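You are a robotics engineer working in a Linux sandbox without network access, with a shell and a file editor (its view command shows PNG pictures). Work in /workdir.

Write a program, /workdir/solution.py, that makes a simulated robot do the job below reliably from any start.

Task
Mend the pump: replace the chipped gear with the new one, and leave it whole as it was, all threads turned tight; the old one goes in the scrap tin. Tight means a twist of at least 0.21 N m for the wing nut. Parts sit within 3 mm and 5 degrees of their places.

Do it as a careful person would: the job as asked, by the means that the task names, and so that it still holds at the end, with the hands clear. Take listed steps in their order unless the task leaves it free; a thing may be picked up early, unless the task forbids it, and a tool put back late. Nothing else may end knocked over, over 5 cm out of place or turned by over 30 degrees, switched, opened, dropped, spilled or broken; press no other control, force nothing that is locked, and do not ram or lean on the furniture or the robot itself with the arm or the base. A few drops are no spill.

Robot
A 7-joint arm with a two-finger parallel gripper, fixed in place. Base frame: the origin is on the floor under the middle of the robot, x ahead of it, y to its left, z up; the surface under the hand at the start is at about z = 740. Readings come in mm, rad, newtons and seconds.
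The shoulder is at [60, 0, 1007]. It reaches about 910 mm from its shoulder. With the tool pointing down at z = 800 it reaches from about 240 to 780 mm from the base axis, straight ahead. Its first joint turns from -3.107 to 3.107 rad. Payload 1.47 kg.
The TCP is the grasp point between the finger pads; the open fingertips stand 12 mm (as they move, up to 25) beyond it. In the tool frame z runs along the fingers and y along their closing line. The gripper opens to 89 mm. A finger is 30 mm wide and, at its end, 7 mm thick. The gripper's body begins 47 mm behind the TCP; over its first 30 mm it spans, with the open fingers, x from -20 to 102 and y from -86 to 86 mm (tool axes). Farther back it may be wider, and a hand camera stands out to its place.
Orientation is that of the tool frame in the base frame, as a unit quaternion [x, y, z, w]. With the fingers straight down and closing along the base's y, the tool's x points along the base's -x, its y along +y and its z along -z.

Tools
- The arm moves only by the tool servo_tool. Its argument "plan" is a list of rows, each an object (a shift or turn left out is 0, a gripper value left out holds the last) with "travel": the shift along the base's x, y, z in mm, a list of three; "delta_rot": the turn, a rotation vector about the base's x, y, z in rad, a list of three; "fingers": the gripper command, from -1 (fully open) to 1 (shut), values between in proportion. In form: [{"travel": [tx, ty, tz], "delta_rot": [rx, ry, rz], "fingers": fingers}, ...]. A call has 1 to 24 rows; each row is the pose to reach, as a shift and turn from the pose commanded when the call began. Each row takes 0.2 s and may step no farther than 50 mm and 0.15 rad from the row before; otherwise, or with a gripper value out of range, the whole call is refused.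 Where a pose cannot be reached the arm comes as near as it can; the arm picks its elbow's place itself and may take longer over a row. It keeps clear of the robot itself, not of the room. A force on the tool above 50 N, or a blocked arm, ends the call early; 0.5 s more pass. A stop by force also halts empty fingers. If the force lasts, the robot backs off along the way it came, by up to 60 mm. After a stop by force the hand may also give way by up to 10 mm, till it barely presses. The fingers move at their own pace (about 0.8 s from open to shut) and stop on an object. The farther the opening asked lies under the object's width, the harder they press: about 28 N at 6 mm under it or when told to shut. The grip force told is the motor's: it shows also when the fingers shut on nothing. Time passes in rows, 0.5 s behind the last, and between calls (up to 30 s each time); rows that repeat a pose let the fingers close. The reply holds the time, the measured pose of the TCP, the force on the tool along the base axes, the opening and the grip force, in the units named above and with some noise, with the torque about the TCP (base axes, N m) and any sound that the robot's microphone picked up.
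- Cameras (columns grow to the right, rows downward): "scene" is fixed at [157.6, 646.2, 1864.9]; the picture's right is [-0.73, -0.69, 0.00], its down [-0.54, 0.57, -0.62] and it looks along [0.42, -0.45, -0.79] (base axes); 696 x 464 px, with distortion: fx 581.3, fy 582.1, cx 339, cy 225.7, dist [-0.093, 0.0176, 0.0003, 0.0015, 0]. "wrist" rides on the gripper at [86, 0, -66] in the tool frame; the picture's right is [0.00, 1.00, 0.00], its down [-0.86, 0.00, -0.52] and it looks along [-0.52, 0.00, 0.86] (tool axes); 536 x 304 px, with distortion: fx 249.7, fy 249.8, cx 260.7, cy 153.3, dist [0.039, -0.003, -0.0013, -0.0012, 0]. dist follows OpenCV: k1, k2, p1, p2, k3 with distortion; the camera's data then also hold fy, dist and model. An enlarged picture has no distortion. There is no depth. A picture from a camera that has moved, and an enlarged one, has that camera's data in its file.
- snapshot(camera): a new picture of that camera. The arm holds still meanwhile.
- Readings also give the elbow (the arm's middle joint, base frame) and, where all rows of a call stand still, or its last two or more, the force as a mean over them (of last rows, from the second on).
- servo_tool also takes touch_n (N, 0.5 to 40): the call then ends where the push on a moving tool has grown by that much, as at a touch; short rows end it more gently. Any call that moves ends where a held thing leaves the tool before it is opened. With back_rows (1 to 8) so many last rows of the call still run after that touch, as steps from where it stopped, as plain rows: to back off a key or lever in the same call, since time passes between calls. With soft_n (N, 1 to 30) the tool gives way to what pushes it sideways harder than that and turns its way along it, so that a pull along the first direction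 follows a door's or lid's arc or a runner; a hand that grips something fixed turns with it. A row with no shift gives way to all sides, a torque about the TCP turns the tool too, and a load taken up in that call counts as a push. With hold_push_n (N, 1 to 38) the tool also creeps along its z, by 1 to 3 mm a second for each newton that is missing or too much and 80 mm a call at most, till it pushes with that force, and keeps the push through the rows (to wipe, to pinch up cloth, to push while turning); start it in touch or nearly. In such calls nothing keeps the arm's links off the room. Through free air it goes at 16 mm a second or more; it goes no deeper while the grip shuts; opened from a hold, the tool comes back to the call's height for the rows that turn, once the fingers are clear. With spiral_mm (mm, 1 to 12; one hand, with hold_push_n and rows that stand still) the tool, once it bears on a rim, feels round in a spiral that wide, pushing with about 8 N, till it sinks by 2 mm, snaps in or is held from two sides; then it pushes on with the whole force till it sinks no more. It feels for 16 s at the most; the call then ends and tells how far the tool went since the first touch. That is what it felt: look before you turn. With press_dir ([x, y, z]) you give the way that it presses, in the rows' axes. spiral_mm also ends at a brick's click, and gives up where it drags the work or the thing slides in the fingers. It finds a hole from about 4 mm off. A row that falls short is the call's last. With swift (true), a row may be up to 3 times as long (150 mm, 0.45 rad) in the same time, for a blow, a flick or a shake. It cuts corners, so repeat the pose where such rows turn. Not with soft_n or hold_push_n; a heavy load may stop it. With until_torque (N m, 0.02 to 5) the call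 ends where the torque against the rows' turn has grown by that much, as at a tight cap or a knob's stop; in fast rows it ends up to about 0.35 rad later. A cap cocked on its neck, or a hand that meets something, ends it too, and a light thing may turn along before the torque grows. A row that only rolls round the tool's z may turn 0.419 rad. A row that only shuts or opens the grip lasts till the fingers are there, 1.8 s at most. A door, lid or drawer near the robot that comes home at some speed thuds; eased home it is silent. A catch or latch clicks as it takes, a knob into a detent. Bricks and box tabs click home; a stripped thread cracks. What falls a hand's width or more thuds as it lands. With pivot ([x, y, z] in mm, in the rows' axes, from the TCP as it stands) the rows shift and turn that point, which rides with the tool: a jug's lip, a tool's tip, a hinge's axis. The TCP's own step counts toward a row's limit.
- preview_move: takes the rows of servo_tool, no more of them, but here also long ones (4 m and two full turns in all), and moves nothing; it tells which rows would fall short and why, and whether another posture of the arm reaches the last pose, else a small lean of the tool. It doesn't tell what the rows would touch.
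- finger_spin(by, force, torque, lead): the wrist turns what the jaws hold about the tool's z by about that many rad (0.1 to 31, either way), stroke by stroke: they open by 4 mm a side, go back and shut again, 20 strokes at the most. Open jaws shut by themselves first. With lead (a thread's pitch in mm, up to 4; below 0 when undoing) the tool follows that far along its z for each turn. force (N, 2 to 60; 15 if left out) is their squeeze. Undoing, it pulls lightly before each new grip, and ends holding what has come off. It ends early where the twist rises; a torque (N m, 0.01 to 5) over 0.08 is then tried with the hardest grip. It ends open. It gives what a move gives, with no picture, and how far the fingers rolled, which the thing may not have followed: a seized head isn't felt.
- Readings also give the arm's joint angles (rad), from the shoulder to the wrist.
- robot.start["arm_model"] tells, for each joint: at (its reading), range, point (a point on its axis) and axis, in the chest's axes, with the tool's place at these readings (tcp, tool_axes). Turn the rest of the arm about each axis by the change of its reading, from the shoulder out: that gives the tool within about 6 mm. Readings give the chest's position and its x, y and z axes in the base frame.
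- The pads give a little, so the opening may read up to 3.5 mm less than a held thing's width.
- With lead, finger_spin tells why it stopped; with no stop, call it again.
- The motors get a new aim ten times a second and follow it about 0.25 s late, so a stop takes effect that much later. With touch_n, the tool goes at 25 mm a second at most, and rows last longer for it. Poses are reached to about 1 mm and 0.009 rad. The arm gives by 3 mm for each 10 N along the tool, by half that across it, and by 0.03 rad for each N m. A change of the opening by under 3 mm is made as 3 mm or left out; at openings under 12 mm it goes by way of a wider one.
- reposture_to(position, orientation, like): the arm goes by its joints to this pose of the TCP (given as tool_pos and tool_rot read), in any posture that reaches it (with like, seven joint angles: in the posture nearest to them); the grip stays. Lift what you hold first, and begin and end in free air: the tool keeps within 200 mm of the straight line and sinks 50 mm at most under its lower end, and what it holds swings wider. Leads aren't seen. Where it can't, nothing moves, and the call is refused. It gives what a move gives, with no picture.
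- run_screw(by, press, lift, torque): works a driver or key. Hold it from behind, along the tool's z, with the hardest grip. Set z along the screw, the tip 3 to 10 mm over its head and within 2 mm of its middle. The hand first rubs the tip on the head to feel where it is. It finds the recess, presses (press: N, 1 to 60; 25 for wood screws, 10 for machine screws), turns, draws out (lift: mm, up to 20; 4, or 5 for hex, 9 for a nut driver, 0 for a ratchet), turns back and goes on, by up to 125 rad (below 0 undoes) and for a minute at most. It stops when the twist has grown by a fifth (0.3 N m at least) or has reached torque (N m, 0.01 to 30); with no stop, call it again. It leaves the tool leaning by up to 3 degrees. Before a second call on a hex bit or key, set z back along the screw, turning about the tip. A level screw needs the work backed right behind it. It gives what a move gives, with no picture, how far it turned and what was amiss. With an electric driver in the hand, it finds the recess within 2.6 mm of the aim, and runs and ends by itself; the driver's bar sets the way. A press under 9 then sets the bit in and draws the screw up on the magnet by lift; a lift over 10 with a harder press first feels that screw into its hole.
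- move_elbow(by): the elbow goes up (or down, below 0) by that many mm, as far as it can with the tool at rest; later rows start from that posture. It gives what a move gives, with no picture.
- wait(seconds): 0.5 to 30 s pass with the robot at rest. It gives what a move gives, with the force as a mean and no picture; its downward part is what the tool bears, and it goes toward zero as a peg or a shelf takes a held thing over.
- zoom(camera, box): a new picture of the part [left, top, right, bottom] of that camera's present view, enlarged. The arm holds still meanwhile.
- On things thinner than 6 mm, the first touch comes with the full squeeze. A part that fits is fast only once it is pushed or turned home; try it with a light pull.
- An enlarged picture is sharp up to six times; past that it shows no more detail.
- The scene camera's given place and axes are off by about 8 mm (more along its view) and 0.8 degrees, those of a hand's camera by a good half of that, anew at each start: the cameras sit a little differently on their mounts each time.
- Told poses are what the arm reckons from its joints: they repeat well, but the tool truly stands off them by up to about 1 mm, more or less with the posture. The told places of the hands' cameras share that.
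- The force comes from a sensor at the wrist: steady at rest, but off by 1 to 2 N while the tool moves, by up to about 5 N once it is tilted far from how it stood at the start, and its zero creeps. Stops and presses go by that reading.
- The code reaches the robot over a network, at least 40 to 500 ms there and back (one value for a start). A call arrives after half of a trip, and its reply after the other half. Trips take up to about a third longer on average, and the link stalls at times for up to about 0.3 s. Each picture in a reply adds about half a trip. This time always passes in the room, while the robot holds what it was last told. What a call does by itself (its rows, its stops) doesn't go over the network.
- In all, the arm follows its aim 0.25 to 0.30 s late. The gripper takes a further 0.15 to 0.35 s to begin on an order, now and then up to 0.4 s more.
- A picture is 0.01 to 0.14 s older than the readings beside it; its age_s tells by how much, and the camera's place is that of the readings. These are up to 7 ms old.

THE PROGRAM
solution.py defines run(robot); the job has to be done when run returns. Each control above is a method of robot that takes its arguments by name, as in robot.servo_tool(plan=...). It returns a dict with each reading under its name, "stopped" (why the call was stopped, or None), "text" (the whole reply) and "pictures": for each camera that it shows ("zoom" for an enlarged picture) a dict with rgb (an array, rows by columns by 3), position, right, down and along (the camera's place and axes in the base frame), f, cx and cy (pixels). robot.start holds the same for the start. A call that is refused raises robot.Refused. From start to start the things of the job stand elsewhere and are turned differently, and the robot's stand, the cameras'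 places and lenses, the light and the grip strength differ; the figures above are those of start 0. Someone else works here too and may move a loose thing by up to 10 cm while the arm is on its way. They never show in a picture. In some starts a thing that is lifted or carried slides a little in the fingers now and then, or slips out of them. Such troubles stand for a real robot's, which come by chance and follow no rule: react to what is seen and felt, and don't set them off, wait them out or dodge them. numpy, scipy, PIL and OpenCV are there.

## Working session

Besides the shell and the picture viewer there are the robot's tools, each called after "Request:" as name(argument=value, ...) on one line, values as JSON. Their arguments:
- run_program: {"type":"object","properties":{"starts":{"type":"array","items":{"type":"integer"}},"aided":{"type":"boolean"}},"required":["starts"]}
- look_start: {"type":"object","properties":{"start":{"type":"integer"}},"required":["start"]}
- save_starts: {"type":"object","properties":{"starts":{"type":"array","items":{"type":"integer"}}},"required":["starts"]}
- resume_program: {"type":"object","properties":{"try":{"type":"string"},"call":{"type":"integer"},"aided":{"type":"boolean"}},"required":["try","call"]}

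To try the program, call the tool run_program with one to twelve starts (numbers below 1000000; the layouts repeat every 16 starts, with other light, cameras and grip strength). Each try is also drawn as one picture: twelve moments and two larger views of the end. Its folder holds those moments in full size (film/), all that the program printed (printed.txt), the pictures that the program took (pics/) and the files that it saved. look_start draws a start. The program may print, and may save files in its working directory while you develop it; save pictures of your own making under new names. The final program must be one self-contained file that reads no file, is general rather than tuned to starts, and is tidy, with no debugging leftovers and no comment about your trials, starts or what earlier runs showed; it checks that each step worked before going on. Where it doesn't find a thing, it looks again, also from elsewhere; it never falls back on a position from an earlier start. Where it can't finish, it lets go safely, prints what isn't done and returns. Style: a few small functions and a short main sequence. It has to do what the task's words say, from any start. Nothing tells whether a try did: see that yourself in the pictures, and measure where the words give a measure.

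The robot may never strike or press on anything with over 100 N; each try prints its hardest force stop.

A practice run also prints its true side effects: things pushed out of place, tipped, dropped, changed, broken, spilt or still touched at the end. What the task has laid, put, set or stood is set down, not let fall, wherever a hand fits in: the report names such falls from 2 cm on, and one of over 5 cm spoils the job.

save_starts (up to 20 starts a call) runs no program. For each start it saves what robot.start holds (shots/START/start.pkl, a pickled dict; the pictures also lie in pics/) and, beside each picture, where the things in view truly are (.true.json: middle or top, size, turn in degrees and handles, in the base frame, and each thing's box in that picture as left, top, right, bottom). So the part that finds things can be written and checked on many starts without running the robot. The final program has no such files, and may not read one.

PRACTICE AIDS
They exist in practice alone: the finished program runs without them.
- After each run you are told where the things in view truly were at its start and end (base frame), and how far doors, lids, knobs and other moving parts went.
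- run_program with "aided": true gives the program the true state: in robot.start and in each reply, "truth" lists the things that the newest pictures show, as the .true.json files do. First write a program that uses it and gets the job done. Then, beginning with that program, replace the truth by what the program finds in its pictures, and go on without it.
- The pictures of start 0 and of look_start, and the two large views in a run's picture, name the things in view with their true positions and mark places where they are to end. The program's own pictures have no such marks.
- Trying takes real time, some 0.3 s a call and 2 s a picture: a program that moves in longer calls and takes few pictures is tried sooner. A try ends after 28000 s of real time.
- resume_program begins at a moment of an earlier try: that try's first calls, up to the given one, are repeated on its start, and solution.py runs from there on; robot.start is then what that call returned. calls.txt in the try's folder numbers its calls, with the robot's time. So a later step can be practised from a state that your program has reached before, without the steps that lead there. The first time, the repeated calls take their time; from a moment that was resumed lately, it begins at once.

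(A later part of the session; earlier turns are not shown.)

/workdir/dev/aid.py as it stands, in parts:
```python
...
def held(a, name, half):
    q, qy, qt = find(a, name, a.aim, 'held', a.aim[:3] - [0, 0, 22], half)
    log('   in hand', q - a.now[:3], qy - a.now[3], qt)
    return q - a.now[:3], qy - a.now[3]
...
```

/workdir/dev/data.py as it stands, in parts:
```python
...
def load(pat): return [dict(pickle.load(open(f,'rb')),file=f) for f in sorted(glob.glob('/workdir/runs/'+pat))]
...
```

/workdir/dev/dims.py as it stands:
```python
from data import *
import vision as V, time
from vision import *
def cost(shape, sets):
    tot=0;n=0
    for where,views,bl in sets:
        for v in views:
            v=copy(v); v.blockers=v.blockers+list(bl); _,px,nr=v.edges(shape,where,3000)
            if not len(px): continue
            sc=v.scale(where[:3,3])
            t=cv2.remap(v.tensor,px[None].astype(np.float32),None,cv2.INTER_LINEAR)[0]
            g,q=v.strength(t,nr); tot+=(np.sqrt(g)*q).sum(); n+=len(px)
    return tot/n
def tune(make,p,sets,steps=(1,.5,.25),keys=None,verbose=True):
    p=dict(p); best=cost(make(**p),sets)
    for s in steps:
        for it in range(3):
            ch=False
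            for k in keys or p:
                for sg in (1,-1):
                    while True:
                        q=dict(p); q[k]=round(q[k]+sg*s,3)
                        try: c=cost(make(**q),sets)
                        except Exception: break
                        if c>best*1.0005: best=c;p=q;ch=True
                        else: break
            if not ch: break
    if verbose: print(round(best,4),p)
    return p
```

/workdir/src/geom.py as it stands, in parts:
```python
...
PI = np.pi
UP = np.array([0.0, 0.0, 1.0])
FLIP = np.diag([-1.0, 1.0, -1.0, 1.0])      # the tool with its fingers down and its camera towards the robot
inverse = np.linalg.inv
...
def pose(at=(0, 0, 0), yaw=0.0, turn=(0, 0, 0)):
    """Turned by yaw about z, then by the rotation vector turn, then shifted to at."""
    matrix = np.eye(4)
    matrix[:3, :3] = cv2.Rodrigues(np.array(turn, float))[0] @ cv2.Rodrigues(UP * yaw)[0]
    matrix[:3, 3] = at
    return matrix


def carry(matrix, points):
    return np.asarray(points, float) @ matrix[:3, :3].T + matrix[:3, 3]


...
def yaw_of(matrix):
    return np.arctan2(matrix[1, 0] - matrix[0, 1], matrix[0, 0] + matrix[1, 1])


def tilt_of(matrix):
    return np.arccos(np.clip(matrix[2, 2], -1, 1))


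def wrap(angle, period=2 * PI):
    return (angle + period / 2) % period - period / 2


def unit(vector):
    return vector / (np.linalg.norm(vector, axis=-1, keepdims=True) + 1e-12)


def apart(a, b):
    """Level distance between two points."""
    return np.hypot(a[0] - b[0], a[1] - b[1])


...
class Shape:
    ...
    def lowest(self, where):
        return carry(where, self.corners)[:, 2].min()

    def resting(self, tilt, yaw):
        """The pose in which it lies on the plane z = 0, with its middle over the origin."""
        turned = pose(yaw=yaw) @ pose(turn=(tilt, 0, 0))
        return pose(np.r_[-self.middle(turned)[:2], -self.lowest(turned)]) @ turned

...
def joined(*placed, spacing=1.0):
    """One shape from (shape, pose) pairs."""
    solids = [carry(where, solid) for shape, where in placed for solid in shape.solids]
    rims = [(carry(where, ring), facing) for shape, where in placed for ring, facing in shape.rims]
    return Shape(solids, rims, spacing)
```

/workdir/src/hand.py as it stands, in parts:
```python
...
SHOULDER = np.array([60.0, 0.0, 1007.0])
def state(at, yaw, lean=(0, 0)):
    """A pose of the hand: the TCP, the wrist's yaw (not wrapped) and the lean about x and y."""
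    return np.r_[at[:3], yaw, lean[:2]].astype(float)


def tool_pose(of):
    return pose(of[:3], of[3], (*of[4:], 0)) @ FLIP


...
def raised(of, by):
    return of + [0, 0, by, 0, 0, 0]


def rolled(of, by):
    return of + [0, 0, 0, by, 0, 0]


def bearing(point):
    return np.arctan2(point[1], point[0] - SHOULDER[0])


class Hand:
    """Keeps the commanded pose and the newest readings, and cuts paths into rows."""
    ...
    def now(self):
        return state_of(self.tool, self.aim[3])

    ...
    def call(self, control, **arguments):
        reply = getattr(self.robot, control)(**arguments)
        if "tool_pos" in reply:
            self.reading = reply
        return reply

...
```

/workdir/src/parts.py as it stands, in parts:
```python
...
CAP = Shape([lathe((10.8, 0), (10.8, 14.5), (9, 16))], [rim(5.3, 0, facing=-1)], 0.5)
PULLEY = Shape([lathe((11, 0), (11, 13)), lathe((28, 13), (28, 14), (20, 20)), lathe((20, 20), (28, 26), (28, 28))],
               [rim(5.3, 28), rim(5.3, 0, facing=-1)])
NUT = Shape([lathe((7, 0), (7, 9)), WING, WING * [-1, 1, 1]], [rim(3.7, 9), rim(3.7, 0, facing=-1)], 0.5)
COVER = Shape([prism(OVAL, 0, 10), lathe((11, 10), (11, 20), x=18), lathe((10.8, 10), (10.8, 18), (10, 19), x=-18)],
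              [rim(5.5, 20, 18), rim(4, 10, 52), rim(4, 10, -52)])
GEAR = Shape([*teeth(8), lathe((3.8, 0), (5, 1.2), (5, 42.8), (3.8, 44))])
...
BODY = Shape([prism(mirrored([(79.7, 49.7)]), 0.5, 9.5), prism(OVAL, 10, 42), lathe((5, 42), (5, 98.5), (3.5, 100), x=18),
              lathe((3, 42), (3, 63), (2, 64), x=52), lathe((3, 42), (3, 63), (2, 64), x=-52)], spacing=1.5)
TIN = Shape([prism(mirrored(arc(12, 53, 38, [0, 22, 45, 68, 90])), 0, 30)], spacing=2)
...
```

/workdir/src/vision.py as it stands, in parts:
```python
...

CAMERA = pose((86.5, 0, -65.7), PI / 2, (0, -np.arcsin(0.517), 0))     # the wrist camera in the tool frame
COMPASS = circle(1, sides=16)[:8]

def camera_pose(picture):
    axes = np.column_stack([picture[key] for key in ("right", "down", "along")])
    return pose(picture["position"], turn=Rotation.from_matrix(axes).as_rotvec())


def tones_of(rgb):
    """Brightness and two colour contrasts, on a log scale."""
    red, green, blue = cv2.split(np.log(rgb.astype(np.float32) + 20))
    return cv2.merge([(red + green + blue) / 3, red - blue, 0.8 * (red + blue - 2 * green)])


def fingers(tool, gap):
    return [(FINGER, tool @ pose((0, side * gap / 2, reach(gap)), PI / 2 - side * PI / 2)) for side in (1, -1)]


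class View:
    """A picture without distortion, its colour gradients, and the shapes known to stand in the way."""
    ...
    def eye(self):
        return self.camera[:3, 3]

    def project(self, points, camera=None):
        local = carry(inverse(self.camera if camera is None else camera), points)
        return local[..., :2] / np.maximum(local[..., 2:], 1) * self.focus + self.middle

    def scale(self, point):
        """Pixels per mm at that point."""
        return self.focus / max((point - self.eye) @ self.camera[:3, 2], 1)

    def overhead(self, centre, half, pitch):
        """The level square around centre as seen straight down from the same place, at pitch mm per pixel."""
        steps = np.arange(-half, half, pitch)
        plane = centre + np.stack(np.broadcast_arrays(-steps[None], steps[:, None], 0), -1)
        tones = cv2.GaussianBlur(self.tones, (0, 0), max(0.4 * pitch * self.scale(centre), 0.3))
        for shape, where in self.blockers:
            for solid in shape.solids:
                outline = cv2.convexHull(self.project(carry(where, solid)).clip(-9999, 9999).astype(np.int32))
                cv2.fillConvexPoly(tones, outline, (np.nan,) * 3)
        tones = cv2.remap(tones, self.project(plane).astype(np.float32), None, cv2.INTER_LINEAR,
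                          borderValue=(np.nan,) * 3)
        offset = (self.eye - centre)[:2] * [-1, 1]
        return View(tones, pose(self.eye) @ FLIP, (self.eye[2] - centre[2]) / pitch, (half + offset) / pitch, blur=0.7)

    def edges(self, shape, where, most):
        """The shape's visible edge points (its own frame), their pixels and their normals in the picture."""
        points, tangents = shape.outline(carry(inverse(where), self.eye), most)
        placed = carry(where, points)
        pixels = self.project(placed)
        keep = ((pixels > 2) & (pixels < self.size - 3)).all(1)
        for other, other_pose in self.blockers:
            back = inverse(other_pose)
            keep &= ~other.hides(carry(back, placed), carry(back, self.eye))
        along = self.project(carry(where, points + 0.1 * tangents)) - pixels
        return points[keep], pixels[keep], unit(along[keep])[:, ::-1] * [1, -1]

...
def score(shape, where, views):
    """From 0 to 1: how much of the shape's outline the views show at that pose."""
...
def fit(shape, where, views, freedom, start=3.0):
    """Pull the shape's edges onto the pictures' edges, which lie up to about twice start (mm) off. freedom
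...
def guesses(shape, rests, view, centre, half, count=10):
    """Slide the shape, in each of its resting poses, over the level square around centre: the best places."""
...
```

View /workdir/dev/m2.png

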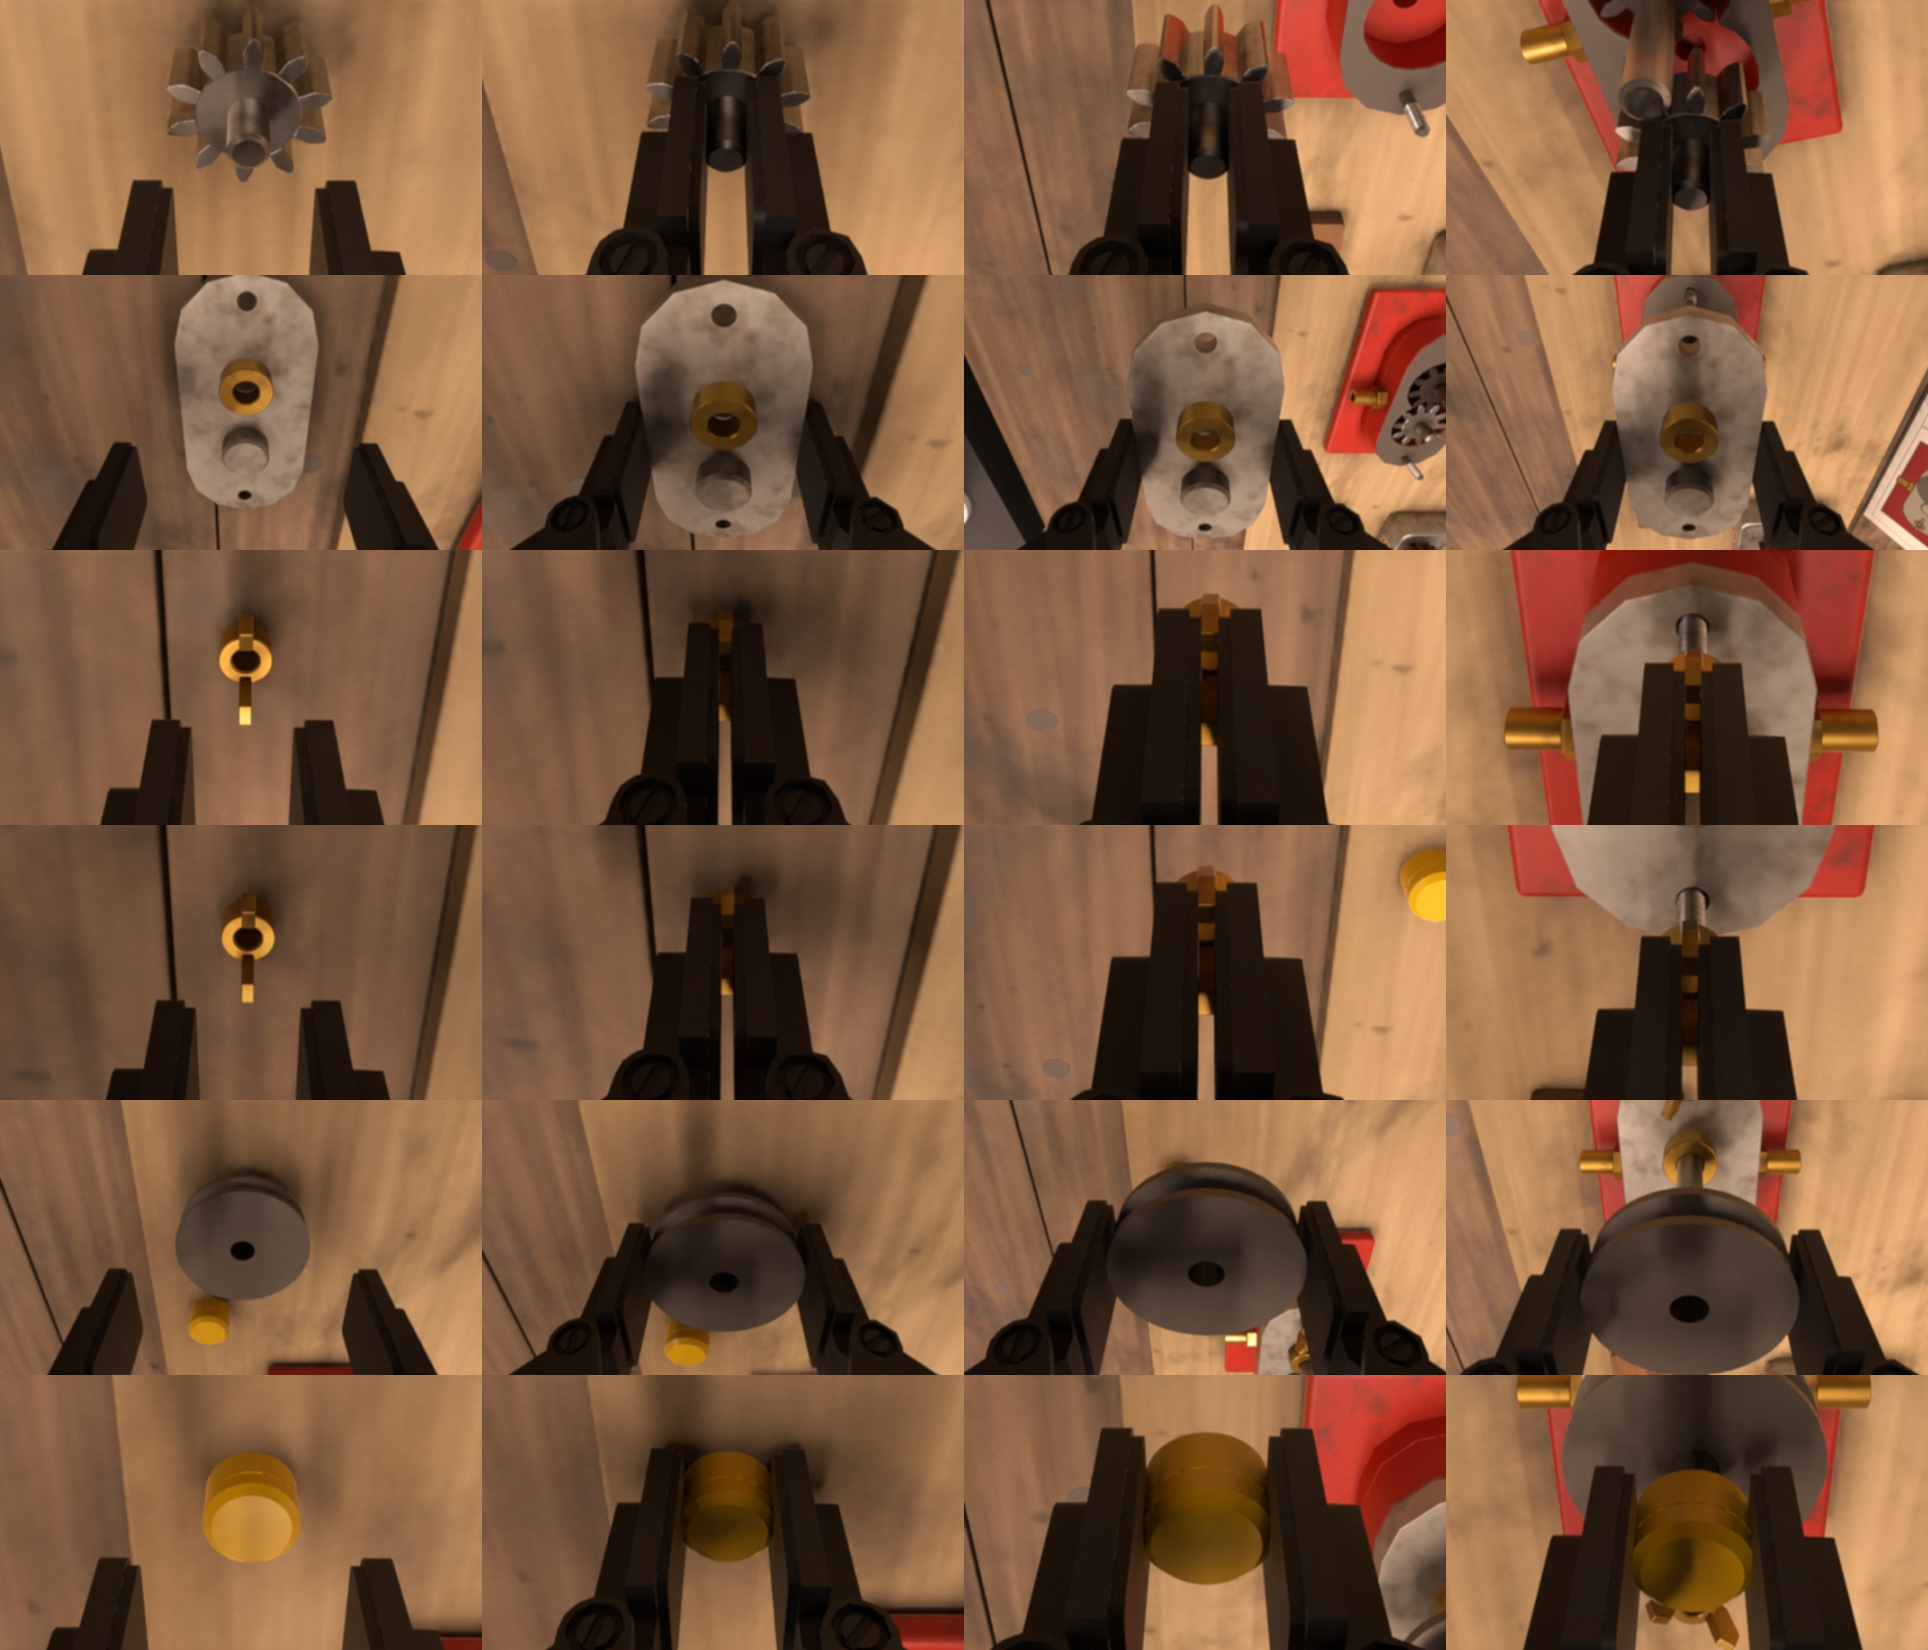

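```bash
cd /workdir/dev && export PYTHONDONTWRITEBYTECODE=1 && python t6.py 'belt pulley' parked;  python t6.py 'yellow shaft cap' parked; python - <<'E'
import pickle
d=pickle.load(open('/workdir/shots/0/start.pkl','rb')); print(d.keys()); print({k:(v if k!='rgb' else v.shape) for k,v in d['pictures']['wrist'].items()})
d=pickle.load(open('/workdir/runs/013_start0/d43_in.pkl','rb')); print(d['last'].keys()); print({k:(v if k!='rgb' else v.shape) for k,v in d['pic'].items()}); print(d['last']['text'])
E
grep -h -A3 -B3 "snap" ../runs/01[12]*/printed.txt ../runs/014_start49/log.txt | head -30 | cut -c1-220
```

```text
33 1_parked tilt 0 | rank 0 best ok 0.55 tilt 1 [-0.4 -1.2 -0.5] false 0.28 t 0.1 0.2
36 1_parked tilt 0 | rank 0 best ok 0.59 tilt 1 [ 1.  -1.2 -0.2] false 0.27 t 0.1 0.2
38 1_parked tilt 0 | rank 0 best ok 0.58 tilt 1 [ 0.1 -0.1 -0.2] false 0.35 t 0.1 0.2
39 1_parked tilt 0 | rank 0 best ok 0.57 tilt 1 [ 0.2 -1.1 -0.6] false 0.27 t 0.1 0.2
40 1_parked tilt 0 | rank 1 best ok 0.54 tilt 1 [ 0.9 -0.8 -0.1] false 0.25 t 0.1 0.2
43 1_parked tilt 0 | rank 0 best ok 0.54 tilt 1 [ 0.1 -0.8 -0.3] false 0.32 t 0.1 0.2
44 1_parked tilt 0 | rank 0 best ok 0.56 tilt 1 [-0.3 -0.1  0.3] false 0.22 t 0.1 0.2
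45 1_parked tilt 0 | rank 0 best ok 0.58 tilt 1 [ 0.2 -0.9 -0.3] false 0.30 t 0.1 0.2
46 1_parked tilt 0 | rank 0 best ok 0.54 tilt 1 [ 0.  -0.2 -0.2] false 0.30 t 0.1 0.2
47 1_parked tilt 0 | rank 0 best ok 0.53 tilt 1 [-0.4 -0.3 -0. ] false 0.26 t 0.1 0.2
48 1_parked tilt 0 | rank 0 best ok 0.56 tilt 1 [-0.  -0.8  0.3] false 0.28 t 0.1 0.2
33 8_parked tilt 0 | rank 0 best ok 0.71 tilt 2 [-0.3 -0.9  0.6] false 0.67 t 0.0 0.1
33 1_parked tilt 0 | rank 0 best ok 0.68 tilt 2 [-0.9 -1.8 -0.8] false 0.46 t 0.0 0.1
34 8_parked tilt 0 | rank 0 BAD 0.69 tilt 178 [ 0.1  0.1 -1.1] false 0.69 t 0.0 0.1
36 8_parked tilt 0 | rank 0 best ok 0.72 tilt 2 [0.5 0.  0.5] false 0.70 t 0.0 0.1
36 1_parked tilt 0 | rank 0 best ok 0.74 tilt 2 [ 0.1 -0.9 -0.6] false 0.63 t 0.0 0.1
38 8_parked tilt 0 | rank 0 best ok 0.72 tilt 2 [0.2 0.6 0.3] false 0.70 t 0.0 0.1
39 8_parked tilt 0 | rank 0 best ok 0.71 tilt 2 [-0.   0.1  0.1] false 0.68 t 0.0 0.1
39 1_parked tilt 0 | rank 0 best ok 0.71 tilt 3 [-0.5 -0.4 -0.7] false 0.61 t 0.0 0.1
40 8_parked tilt 0 | rank 0 best ok 0.7 tilt 2 [0.9 1.  0.9] false 0.65 t 0.0 0.1
40 1_parked tilt 0 | rank 0 best ok 0.71 tilt 3 [ 0.4 -0.1 -0.2] false 0.57 t 0.0 0.1
43 8_parked tilt 0 | rank 0 best ok 0.75 tilt 1 [0.3 0.8 1. ] false 0.70 t 0.0 0.1
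43 1_parked tilt 0 | rank 0 best ok 0.73 tilt 2 [ 0.2  0.1 -0.3] false 0.62 t 0.0 0.1
44 8_parked tilt 0 | rank 0 best ok 0.72 tilt 1 [ 0.3 -0.3  0.4] false 0.69 t 0.0 0.1
44 1_parked tilt 0 | rank 0 best ok 0.72 tilt 1 [-0.5 -1.1 -0.7] false 0.64 t 0.0 0.1
45 8_parked tilt 0 | rank 0 best ok 0.73 tilt 1 [ 0.3 -0.4  0.1] false 0.70 t 0.0 0.1
45 1_parked tilt 0 | rank 0 best ok 0.76 tilt 2 [-0.2 -1.2 -0.7] false 0.62 t 0.0 0.1
46 8_parked tilt 0 | rank 0 best ok 0.7 tilt 2 [0.5 0.  0.5] false 0.66 t 0.0 0.1
46 1_parked tilt 0 | rank 0 best ok 0.71 tilt 4 [ 0.1 -0.2  0.2] false 0.59 t 0.0 0.1
47 8_parked tilt 0 | rank 0 best ok 0.7 tilt 1 [-0.   0.   0.6] false 0.68 t 0.0 0.1
47 1_parked tilt 0 | rank 0 best ok 0.74 tilt 2 [-0.1 -0.3 -0.1] false 0.63 t 0.0 0.1
48 8_parked tilt 0 | rank 0 best ok 0.72 tilt 1 [ 0.5 -0.5  0.6] false 0.67 t 0.0 0.1
48 1_parked tilt 0 | rank 0 best ok 0.75 tilt 2 [ 0.4 -0.1  0.7] false 0.56 t 0.1 0.1
dict_keys(['stopped', 'text', 'clock', 'tool_pos', 'tool_rot', 'ft_force', 'wrist_torque', 'finger_gap', 'finger_force', 'joint angles', 'elbow', 'chest position', 'chest axes', 'pictures', 'arm_model'])
{'position': array([ 356.8,   13.3, 1081. ]), 'right': array([-5.0e-04,  1.0e+00, -2.7e-03]), 'down': array([0.8547, 0.0019, 0.5191]), 'along': array([ 0.5191, -0.0019, -0.8547]), 'f': 249.7, 'cx': 260.7, 'cy': 153.3, 'fy': 249.8, 'dist': array([ 0.039 , -0.003 , -0.0013, -0.0012,  0.    ]), 'model': 'radial', 'age_s': 0.099, 'rgb': (304, 536, 3)}
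dict_keys(['stopped', 'text', 'clock', 'tool_pos', 'tool_rot', 'ft_force', 'mean force', 'wrist_torque', 'finger_gap', 'finger_force', 'joint angles', 'elbow', "joints allow a turn about the tool's z of", 'chest position', 'chest axes', 'truth'])
{'position': array([585.8, 284.5, 936.9]), 'right': array([ 1.    , -0.0046, -0.0028]), 'down': array([-0.0024, -0.8538,  0.5206]), 'along': array([-0.0048, -0.5206, -0.8538]), 'f': 739.9, 'cx': 272.8, 'cy': -16.9, 'age_s': 0.123, 'rgb': (306, 536, 3)}
clock: 742.0
tool_pos: [585.6, 197.7, 871.6]
tool_rot: [0.708, 0.706, -0.002, -0.001]
ft_force: [-0.8, -0.2, 0.9]
mean force: [-0.68, -0.46, 1.03]
wrist_torque: [-0.05, -0.03, 0.01]
finger_gap: 21.6
finger_force: 28.0
joint angles: [-0.084, 0.454, 0.511, 1.784, -0.264, 0.974, -1.031]
elbow: [231.1, 11.0, 1250.0]
joints allow a turn about the tool's z of: [4.363, -2.443]
chest position: [0.1, 0.0, 1007.0]
chest axes: [[1.0, 0.0, 0.0], [0.0, 1.0, 0.0], [0.0, 0.0, 1.0]]
```

```bash
cd /workdir && grep -h -E "SKIP|MOVED|TROUBLE" runs/014_start*/log.txt -H | cut -c1-260; grep -E " T yellow.* (1[0-9][0-9]|[5-9][0-9])$" runs/014_start*/log.txt
```

```text
runs/014_start34/log.txt:TROUBLE belt pulley stopped in row 5: the held thing left the tool; the commanded pose is now the measured one
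runs/014_start34/log.txt:MOVED near new gear [415. 230. 762.] {'name': 'new gear', 'centre': [405.0, 227.0, 762.0], 'size': [42.0, 40.0, 44.0], 'yaw': 46.0, 'tilt': 28, 'foot_top_z': [731.0, 793.0]}
runs/014_start34/log.txt:SKIP new gear {'name': 'new gear', 'centre': [323.0, 197.0, 761.0], 'size': [42.0, 40.0, 44.0], 'yaw': 41.0, 'tilt': 28, 'foot_top_z': [730.0, 793.0]}
runs/014_start34/log.txt:SKIP new gear {'name': 'new gear', 'centre': [296.0, 187.0, 761.0], 'size': [42.0, 40.0, 44.0], 'yaw': 41.0, 'tilt': 28, 'foot_top_z': [730.0, 792.0]}
runs/014_start49/log.txt:SKIP new gear {'name': 'new gear', 'centre': [553.0, 68.0, 773.0], 'size': [42.0, 40.0, 44.0], 'yaw': 121.0, 'tilt': 27, 'foot_top_z': [742.0, 804.0]}
runs/014_start49/log.txt:SKIP new gear {'name': 'new gear', 'centre': [553.0, 68.0, 773.0], 'size': [42.0, 40.0, 44.0], 'yaw': 121.0, 'tilt': 27, 'foot_top_z': [742.0, 804.0]}
runs/014_start49/log.txt:MOVED near yellow shaft cap [465. 410. 748.] {'name': 'yellow shaft cap', 'centre': [424.0, 419.0, 748.0], 'size': [22.0, 22.0, 16.0], 'yaw': -92.0, 'tilt': 0, 'foot_top_z': [740.0, 756.0]}
runs/014_start49/log.txt:TROUBLE belt pulley stopped in row 4: the held thing left the tool; the commanded pose is now the measured one
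runs/014_start49/log.txt:SKIP new gear {'name': 'new gear', 'centre': [553.0, 68.0, 773.0], 'size': [42.0, 40.0, 44.0], 'yaw': 121.0, 'tilt': 27, 'foot_top_z': [742.0, 804.0]}
runs/014_start49/log.txt:SKIP new gear {'name': 'new gear', 'centre': [553.0, 68.0, 773.0], 'size': [42.0, 40.0, 44.0], 'yaw': 121.0, 'tilt': 27, 'foot_top_z': [742.0, 804.0]}
runs/014_start50/log.txt:TROUBLE yellow shaft cap out of reach
runs/014_start51/log.txt:MOVED near new gear [416. 140. 762.] {'name': 'new gear', 'centre': [380.0, 160.0, 761.0], 'size': [42.0, 40.0, 44.0], 'yaw': -69.0, 'tilt': 25, 'foot_top_z': [729.0, 793.0]}
runs/014_start51/log.txt:SKIP new gear {'name': 'new gear', 'centre': [380.0, 149.0, 761.0], 'size': [42.0, 40.0, 44.0], 'yaw': -65.0, 'tilt': 28, 'foot_top_z': [730.0, 792.0]}
runs/014_start55/log.txt:SKIP new gear {'name': 'new gear', 'centre': [547.0, 6.0, 761.0], 'size': [42.0, 40.0, 44.0], 'yaw': 9.0, 'tilt': 27, 'foot_top_z': [730.0, 792.0]}
runs/014_start55/log.txt:SKIP new gear {'name': 'new gear', 'centre': [547.0, 6.0, 761.0], 'size': [42.0, 40.0, 44.0], 'yaw': 9.0, 'tilt': 27, 'foot_top_z': [730.0, 792.0]}
runs/014_start55/log.txt:SKIP new gear {'name': 'new gear', 'centre': [547.0, 6.0, 761.0], 'size': [42.0, 40.0, 44.0], 'yaw': 9.0, 'tilt': 27, 'foot_top_z': [730.0, 792.0]}
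runs/014_start55/log.txt:SKIP new gear {'name': 'new gear', 'centre': [547.0, 6.0, 761.0], 'size': [42.0, 40.0, 44.0], 'yaw': 9.0, 'tilt': 27, 'foot_top_z': [730.0, 792.0]}
runs/014_start57/log.txt:MOVED near belt pulley [416. 200. 754.] {'name': 'belt pulley', 'centre': [389.0, 203.0, 754.0], 'size': [56.0, 56.0, 28.0], 'yaw': -89.0, 'tilt': 1, 'foot_top_z': [740.0, 769.0]}
runs/014_start58/log.txt:TROUBLE belt pulley stopped in row 5: the held thing left the tool; the commanded pose is now the measured one
runs/014_start58/log.txt:SKIP belt pulley {'name': 'belt pulley', 'centre': [381.0, 223.0, 757.0], 'size': [56.0, 56.0, 28.0], 'yaw': -88.0, 'tilt': 36, 'foot_top_z': [729.0, 785.0]}
runs/014_start58/log.txt:SKIP belt pulley {'name': 'belt pulley', 'centre': [381.0, 223.0, 757.0], 'size': [56.0, 56.0, 28.0], 'yaw': -88.0, 'tilt': 36, 'foot_top_z': [729.0, 785.0]}
runs/014_start58/log.txt:SKIP belt pulley {'name': 'belt pulley', 'centre': [381.0, 223.0, 757.0], 'size': [56.0, 56.0, 28.0], 'yaw': -88.0, 'tilt': 36, 'foot_top_z': [729.0, 785.0]}
runs/014_start59/log.txt:MOVED near belt pulley [416. 320. 754.] {'name': 'belt pulley', 'centre': [425.0, 372.0, 754.0], 'size': [56.0, 56.0, 28.0], 'yaw': -91.0, 'tilt': 0, 'foot_top_z': [740.0, 768.0]}
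runs/014_start59/log.txt:SKIP belt pulley {'name': 'belt pulley', 'centre': [429.0, 362.0, 757.0], 'size': [56.0, 56.0, 28.0], 'yaw': -84.0, 'tilt': 37, 'foot_top_z': [725.0, 790.0]}
runs/014_start59/log.txt:SKIP yellow shaft cap {'name': 'yellow shaft cap', 'centre': [389.0, 377.0, 748.0], 'size': [22.0, 22.0, 16.0], 'yaw': -24.0, 'tilt': 180, 'foot_top_z': [740.0, 756.0]}
runs/014_start59/log.txt:SKIP belt pulley {'name': 'belt pulley', 'centre': [429.0, 362.0, 757.0], 'size': [56.0, 56.0, 28.0], 'yaw': -84.0, 'tilt': 37, 'foot_top_z': [725.0, 790.0]}
runs/014_start59/log.txt:      T yellow shaft cap (389.0, 377.0, 748.0) -24.0 180
```

```bash
cd /workdir && cat >> src/parts.py <<'E'


class Thing:
    """period: the turn after which it looks the same (0 if round); tilts: those it can rest at, in degrees."""

    def __init__(self, name, shape, period, tilts=(0,)):
        self.name, self.shape, self.period, self.pose = name, shape, period, None
        self.rests = [shape.resting(np.radians(tilt), yaw) for tilt in tilts
                      for yaw in np.arange(0, 2 * PI if tilt % 180 else period + 0.01, PI / 20)]

    @property
    def middle(self):
        return self.shape.middle(self.pose)


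class Part(Thing):
    """seat: its place on the pump; slide: how far it must rise from there to be free; grip: the opening and
    the fingertips' height over its foot when held from above."""

    def __init__(self, name, shape, period, tilts, seat, slide, grip):
        super().__init__(name, shape, period, tilts)
        self.seat, self.slide, self.seated = pose(seat), slide, True
        self.width, self.tips = grip
E
python - <<'E'
s=open('/workdir/src/vision.py').read()
s=s.replace("CAMERA = pose((86.5, 0, -65.7), PI / 2, (0, -np.arcsin(0.517), 0))     # the wrist camera in the tool frame\n","")
a=s.index("    def overhead("); b=s.index("    def edges(")
s=s[:a]+'''    def behind(self, things):
        """The same picture, with those shapes in the way too."""
        view = copy(self)
        view.blockers = self.blockers + things
        return view

    def overhead(self, centre, half, pitch):
        """The level square around centre as seen straight down from the same place, at pitch mm per pixel."""
        steps = np.arange(-half, half, pitch)
        plane = centre + np.stack(np.broadcast_arrays(-steps[None], steps[:, None], 0), -1)
        tones = cv2.GaussianBlur(self.tones, (0, 0), max(0.4 * pitch * self.scale(centre), 0.3))
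        for shape, where in self.blockers:
            for solid in shape.solids:
                outline = cv2.convexHull(self.project(carry(where, solid)).clip(-9999, 9999).astype(np.int32))
                cv2.fillConvexPoly(tones, outline, (np.nan,) * 3)
        tones = cv2.remap(tones, self.project(plane).astype(np.float32), None, cv2.INTER_LINEAR,
                          borderValue=(np.nan,) * 3)
        offset = (self.eye - centre)[:2] * [-1, 1]
        flat = View(tones, pose(self.eye) @ FLIP, (self.eye[2] - centre[2]) / pitch, (half + offset) / pitch, blur=0.7)
        flat.plane = plane
        return flat

'''+s[b:]
s+='''

def standouts(view, centre, half, size):
    """Places around centre where edges of all directions crowd as on a thing of that radius, the likeliest first."""
    flat = view.overhead(centre, half, 1.5)
    xx, xy, yy = cv2.split(cv2.GaussianBlur(np.minimum(flat.tensor, 0.02).clip(-0.02), (0, 0), size / 4))
    crowd = np.sqrt(np.maximum((xx + yy) / 2 - np.hypot((xx - yy) / 2, xy), 0))
    peaks = (crowd == cv2.dilate(crowd, np.ones((int(size),) * 2))) & (crowd > 0.005)
    places = flat.plane[peaks]
    return places[np.argsort(-crowd[peaks] / (1 + np.linalg.norm(places - centre, axis=1) / half))]
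'''
open('/workdir/src/vision.py','w').write(s)
s=open('/workdir/src/hand.py').read()
s=s.replace('''def bearing(point):
    return np.arctan2(point[1], point[0] - SHOULDER[0])
''','''def backed(of, by):
    """Drawn back along the fingers."""
    return of - np.r_[by * tool_pose(of)[:3, 2], 0, 0, 0]


def bearing(point):
    return np.arctan2(point[1], point[0] - SHOULDER[0])


def wound(of):
    """The same pose with its yaw in the middle of the wrist's range."""
    return rolled(of, wrap(of[3] - bearing(of) + PI) + bearing(of) - PI - of[3])


def overreach(of):
    """By how many mm the wrist would be too far from the shoulder."""
    return np.linalg.norm(backed(of, 235)[:3] - SHOULDER) - 712


def drawn_in(of):
    """Shifted towards the robot as far as it takes to reach it."""
    while overreach(of) > 0 and apart(of, SHOULDER) > 300:
        of = of - np.r_[5 * unit(of[:2] - SHOULDER[:2]), 0, 0, 0, 0]
    return of
''')
open('/workdir/src/hand.py','w').write(s)
E
cat > src/finding.py <<'E'
from vision import *
from hand import *


# ---------------------------------------------------------------- knowing where things are

SURE = 0.36                                     # the score from which a thing counts as seen
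LOOSE, STANDING = [5, 5, 5, 0.1, 0.1, 0.2], [5, 5, 3, 0, 0, 0.2]


class Setback(Exception):
    """A step didn't work out and has to be tried again."""


class Bench:
    """The hand, the things and where they were last seen, and what the hand holds."""

    def __init__(self, robot):
        self.hand = Hand(robot)
        self.lens = robot.start["pictures"]["wrist"]
        self.mount, self.correction = inverse(self.hand.tool) @ camera_pose(self.lens), np.eye(4)
        self.cap = Part("shaft cap", CAP, 0, (0, 90, 180), (18, 0, 91), 9, (21.6, 2.5))
        self.pulley = Part("pulley", PULLEY, 0, (0, 36, 90, 180), (18, 0, 62), 38, (56, 12))
        self.nuts = [Part("wing nut", NUT, PI, (0, 105), (x, 0, 52), 12, (3.2, 11.5)) for x in (52, -52)]
        self.cover = Part("cover", COVER, 2 * PI, (0,), (0, 0, 42), 58, (58, 2.5))
        self.old, self.new = (Part(name, GEAR, PI / 5, (0, 27.5, 90, 135), (-18, 0, 14), 28, (10, 30.5))
                              for name in ("chipped gear", "new gear"))
        self.new.seated = False
        self.parts = [self.cap, self.pulley, *self.nuts, self.cover, self.old, self.new]
        self.pump, self.tin = Thing("pump", self.assembly(), 2 * PI), Thing("scrap tin", TIN, PI)
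        self.held, self.in_hand, self.free, self.setbacks = None, None, None, 0

    def assembly(self):
        """The pump with those parts on it that show from outside."""
        fitted = [(part.shape, part.seat) for part in (self.cap, self.pulley, self.cover) if part.seated]
        return joined((BODY, pose()), *fitted, spacing=1.5)

    def place_pump(self, where):
        self.pump.pose = where
        for part in self.parts:
            if part.seated:
                part.pose = where @ part.seat

    def things(self, but=None):
        """Shapes and poses of all that is known to be on the bench."""
        return [(BODY if thing is self.pump else thing.shape, thing.pose) for thing in [self.pump, self.tin] + self.parts
                if thing.pose is not None and thing not in (but, self.held)]

    def load(self):
        return [(self.held.shape, self.hand.tool @ self.in_hand)] if self.held else []

    # ---- moving among them

    def move(self, *path, **options):
        """As Hand.move, but a stop that wasn't asked for, or a lost load, is a setback."""
        trouble, part = self.hand.move(*path, **options), self.held
        if part and ("left the tool" in (trouble or "") or self.hand.gap < 0.5 * part.width):
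            self.held, part.pose = None, pose(np.r_[self.hand.now[:2], self.pump.pose[2, 3]])
            raise Setback(f"the {part.name} slipped out of the fingers")
        if trouble and (trouble == "out of reach" or not {"touch_n", "until_torque", "hold_push_n"} & set(options)):
            raise Setback(f"the arm stopped: {trouble}")
        return trouble

    def travel(self, goal, *opening):
        """Go to the goal over the top of everything."""
        here, goal = self.hand.aim, wound(goal)
        top = max([carry(where, shape.corners)[:, 2].max() for shape, where in self.things()], default=900)
        hang = max([30] + [self.hand.now[2] - shape.lowest(where) for shape, where in self.load()])
        over = [drawn_in(raised(end, top + hang + 10 - end[2])) for end in (here, goal) if end[2] < top + hang + 9]
        self.move(*opening, *over, goal)

    def view_from(self, point, yaw, height, ahead=0.0):
        """Hold the hand that high above the point, and that far short of it."""
        self.travel(drawn_in(wound(state(carry(pose(point, yaw), (-ahead, 0, height)), yaw))))

    # ---- looking at them

    def look(self, point=None, half=None):
        """An enlarged wrist picture that shows half mm around the point, or all that the camera sees."""
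        size = np.array(self.lens["rgb"].shape[1::-1])
        box = np.r_[0, 0, size]
        if point is not None:
            local = carry(inverse(self.hand.tool @ self.mount @ self.correction), point)
            pixel = local[:2] / max(local[2], 1) * self.lens["f"] + [self.lens["cx"], self.lens["cy"]]
            margin = np.clip(half * self.lens["f"] / max(local[2], 1), 25, size[1] / 2)
            pixel = np.clip(pixel, margin, size - margin)
            box = np.r_[pixel - margin, pixel + margin]
        picture = self.hand.call("zoom", camera="wrist", box=[int(edge) for edge in box])["pictures"]["zoom"]
        return View(tones_of(picture["rgb"]), camera_pose(picture) @ self.correction, picture["f"],
                    (picture["cx"], picture["cy"]), fingers(self.hand.tool, self.hand.gap) + self.load())

    def refine(self, thing, where, views):
        """The thing's pose fitted to the views, and how surely all of them show it there."""
        if thing is not self.pump:
            others = [(shape, at) for shape, at in self.things(thing) if shape is not TIN]
            views = [view.behind(others) for view in views]
        start = thing.shape.radius / 12 + 1
        if isinstance(thing, Part):
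            where = fit(thing.shape, where, views, LOOSE, start)[0]
        if tilt_of(where) < 0.08:
            where = pose(thing.shape.middle(where), yaw_of(where)) @ pose(-thing.shape.centre)
            where = fit(thing.shape, where, views, STANDING, start)[0]
        return min(score(thing.shape, where, [view]) for view in views), where

    def recognise(self, thing, view, centre, half):
        """Find the thing in the view, resting within half mm of centre. Returns whether it is there."""
        found = [self.refine(thing, where, [view]) for where in guesses(thing.shape, thing.rests, view, centre, half)]
        found = [(sure - 0.02 * tilt_of(where), where) for sure, where in found if not self.taken(thing, where)]
        sure, where = max(found, key=lambda pair: pair[0], default=(0, None))
        if sure > SURE:
            thing.pose = where
        return sure > SURE

    def taken(self, thing, where):
        """Whether another known part is already there."""
        middle = thing.shape.middle(where)
        return thing is not self.pump and any(shape is thing.shape and apart(shape.middle(at), middle) < 0.6 * shape.radius
                                              for shape, at in self.things(thing))

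    def sight(self, thing):
        """Look for the thing where it should be, then close by. Returns the view if it was seen."""
        shape = thing.shape
        view = self.look(thing.middle, shape.radius + 20)
        sure, where = self.refine(thing, thing.pose, [view])
        if sure > SURE + 0.1:
            thing.pose = where
            return view
        foot = np.r_[thing.middle[:2], shape.lowest(thing.pose)]
        return view if self.recognise(thing, view, foot, 40) else None

    def search(self, thing, near):
        """Look the bench over from several places, and look closer at all that stands out."""
        radius = thing.shape.radius
        for shift, turn in [(0, -0.3), (0, -1.5), (220, -0.3), (-220, -0.3), (0, 1.5)]:
            centre = near + [0, shift, 0]
            self.move(89)
            self.view_from(centre, bearing(centre) + turn, 260, 70)
            wide = self.look().behind([] if thing is self.pump else self.things(thing))
            for place in standouts(wide, centre + UP * 15, 330, min(radius, 60))[:6]:
                if self.recognise(thing, self.look(place, 1.4 * radius + 15), place - UP * 15, 0.6 * radius + 15):
                    return
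        raise Setback(f"the {thing.name} is nowhere to be seen")
E
```

```text
(no output)
```

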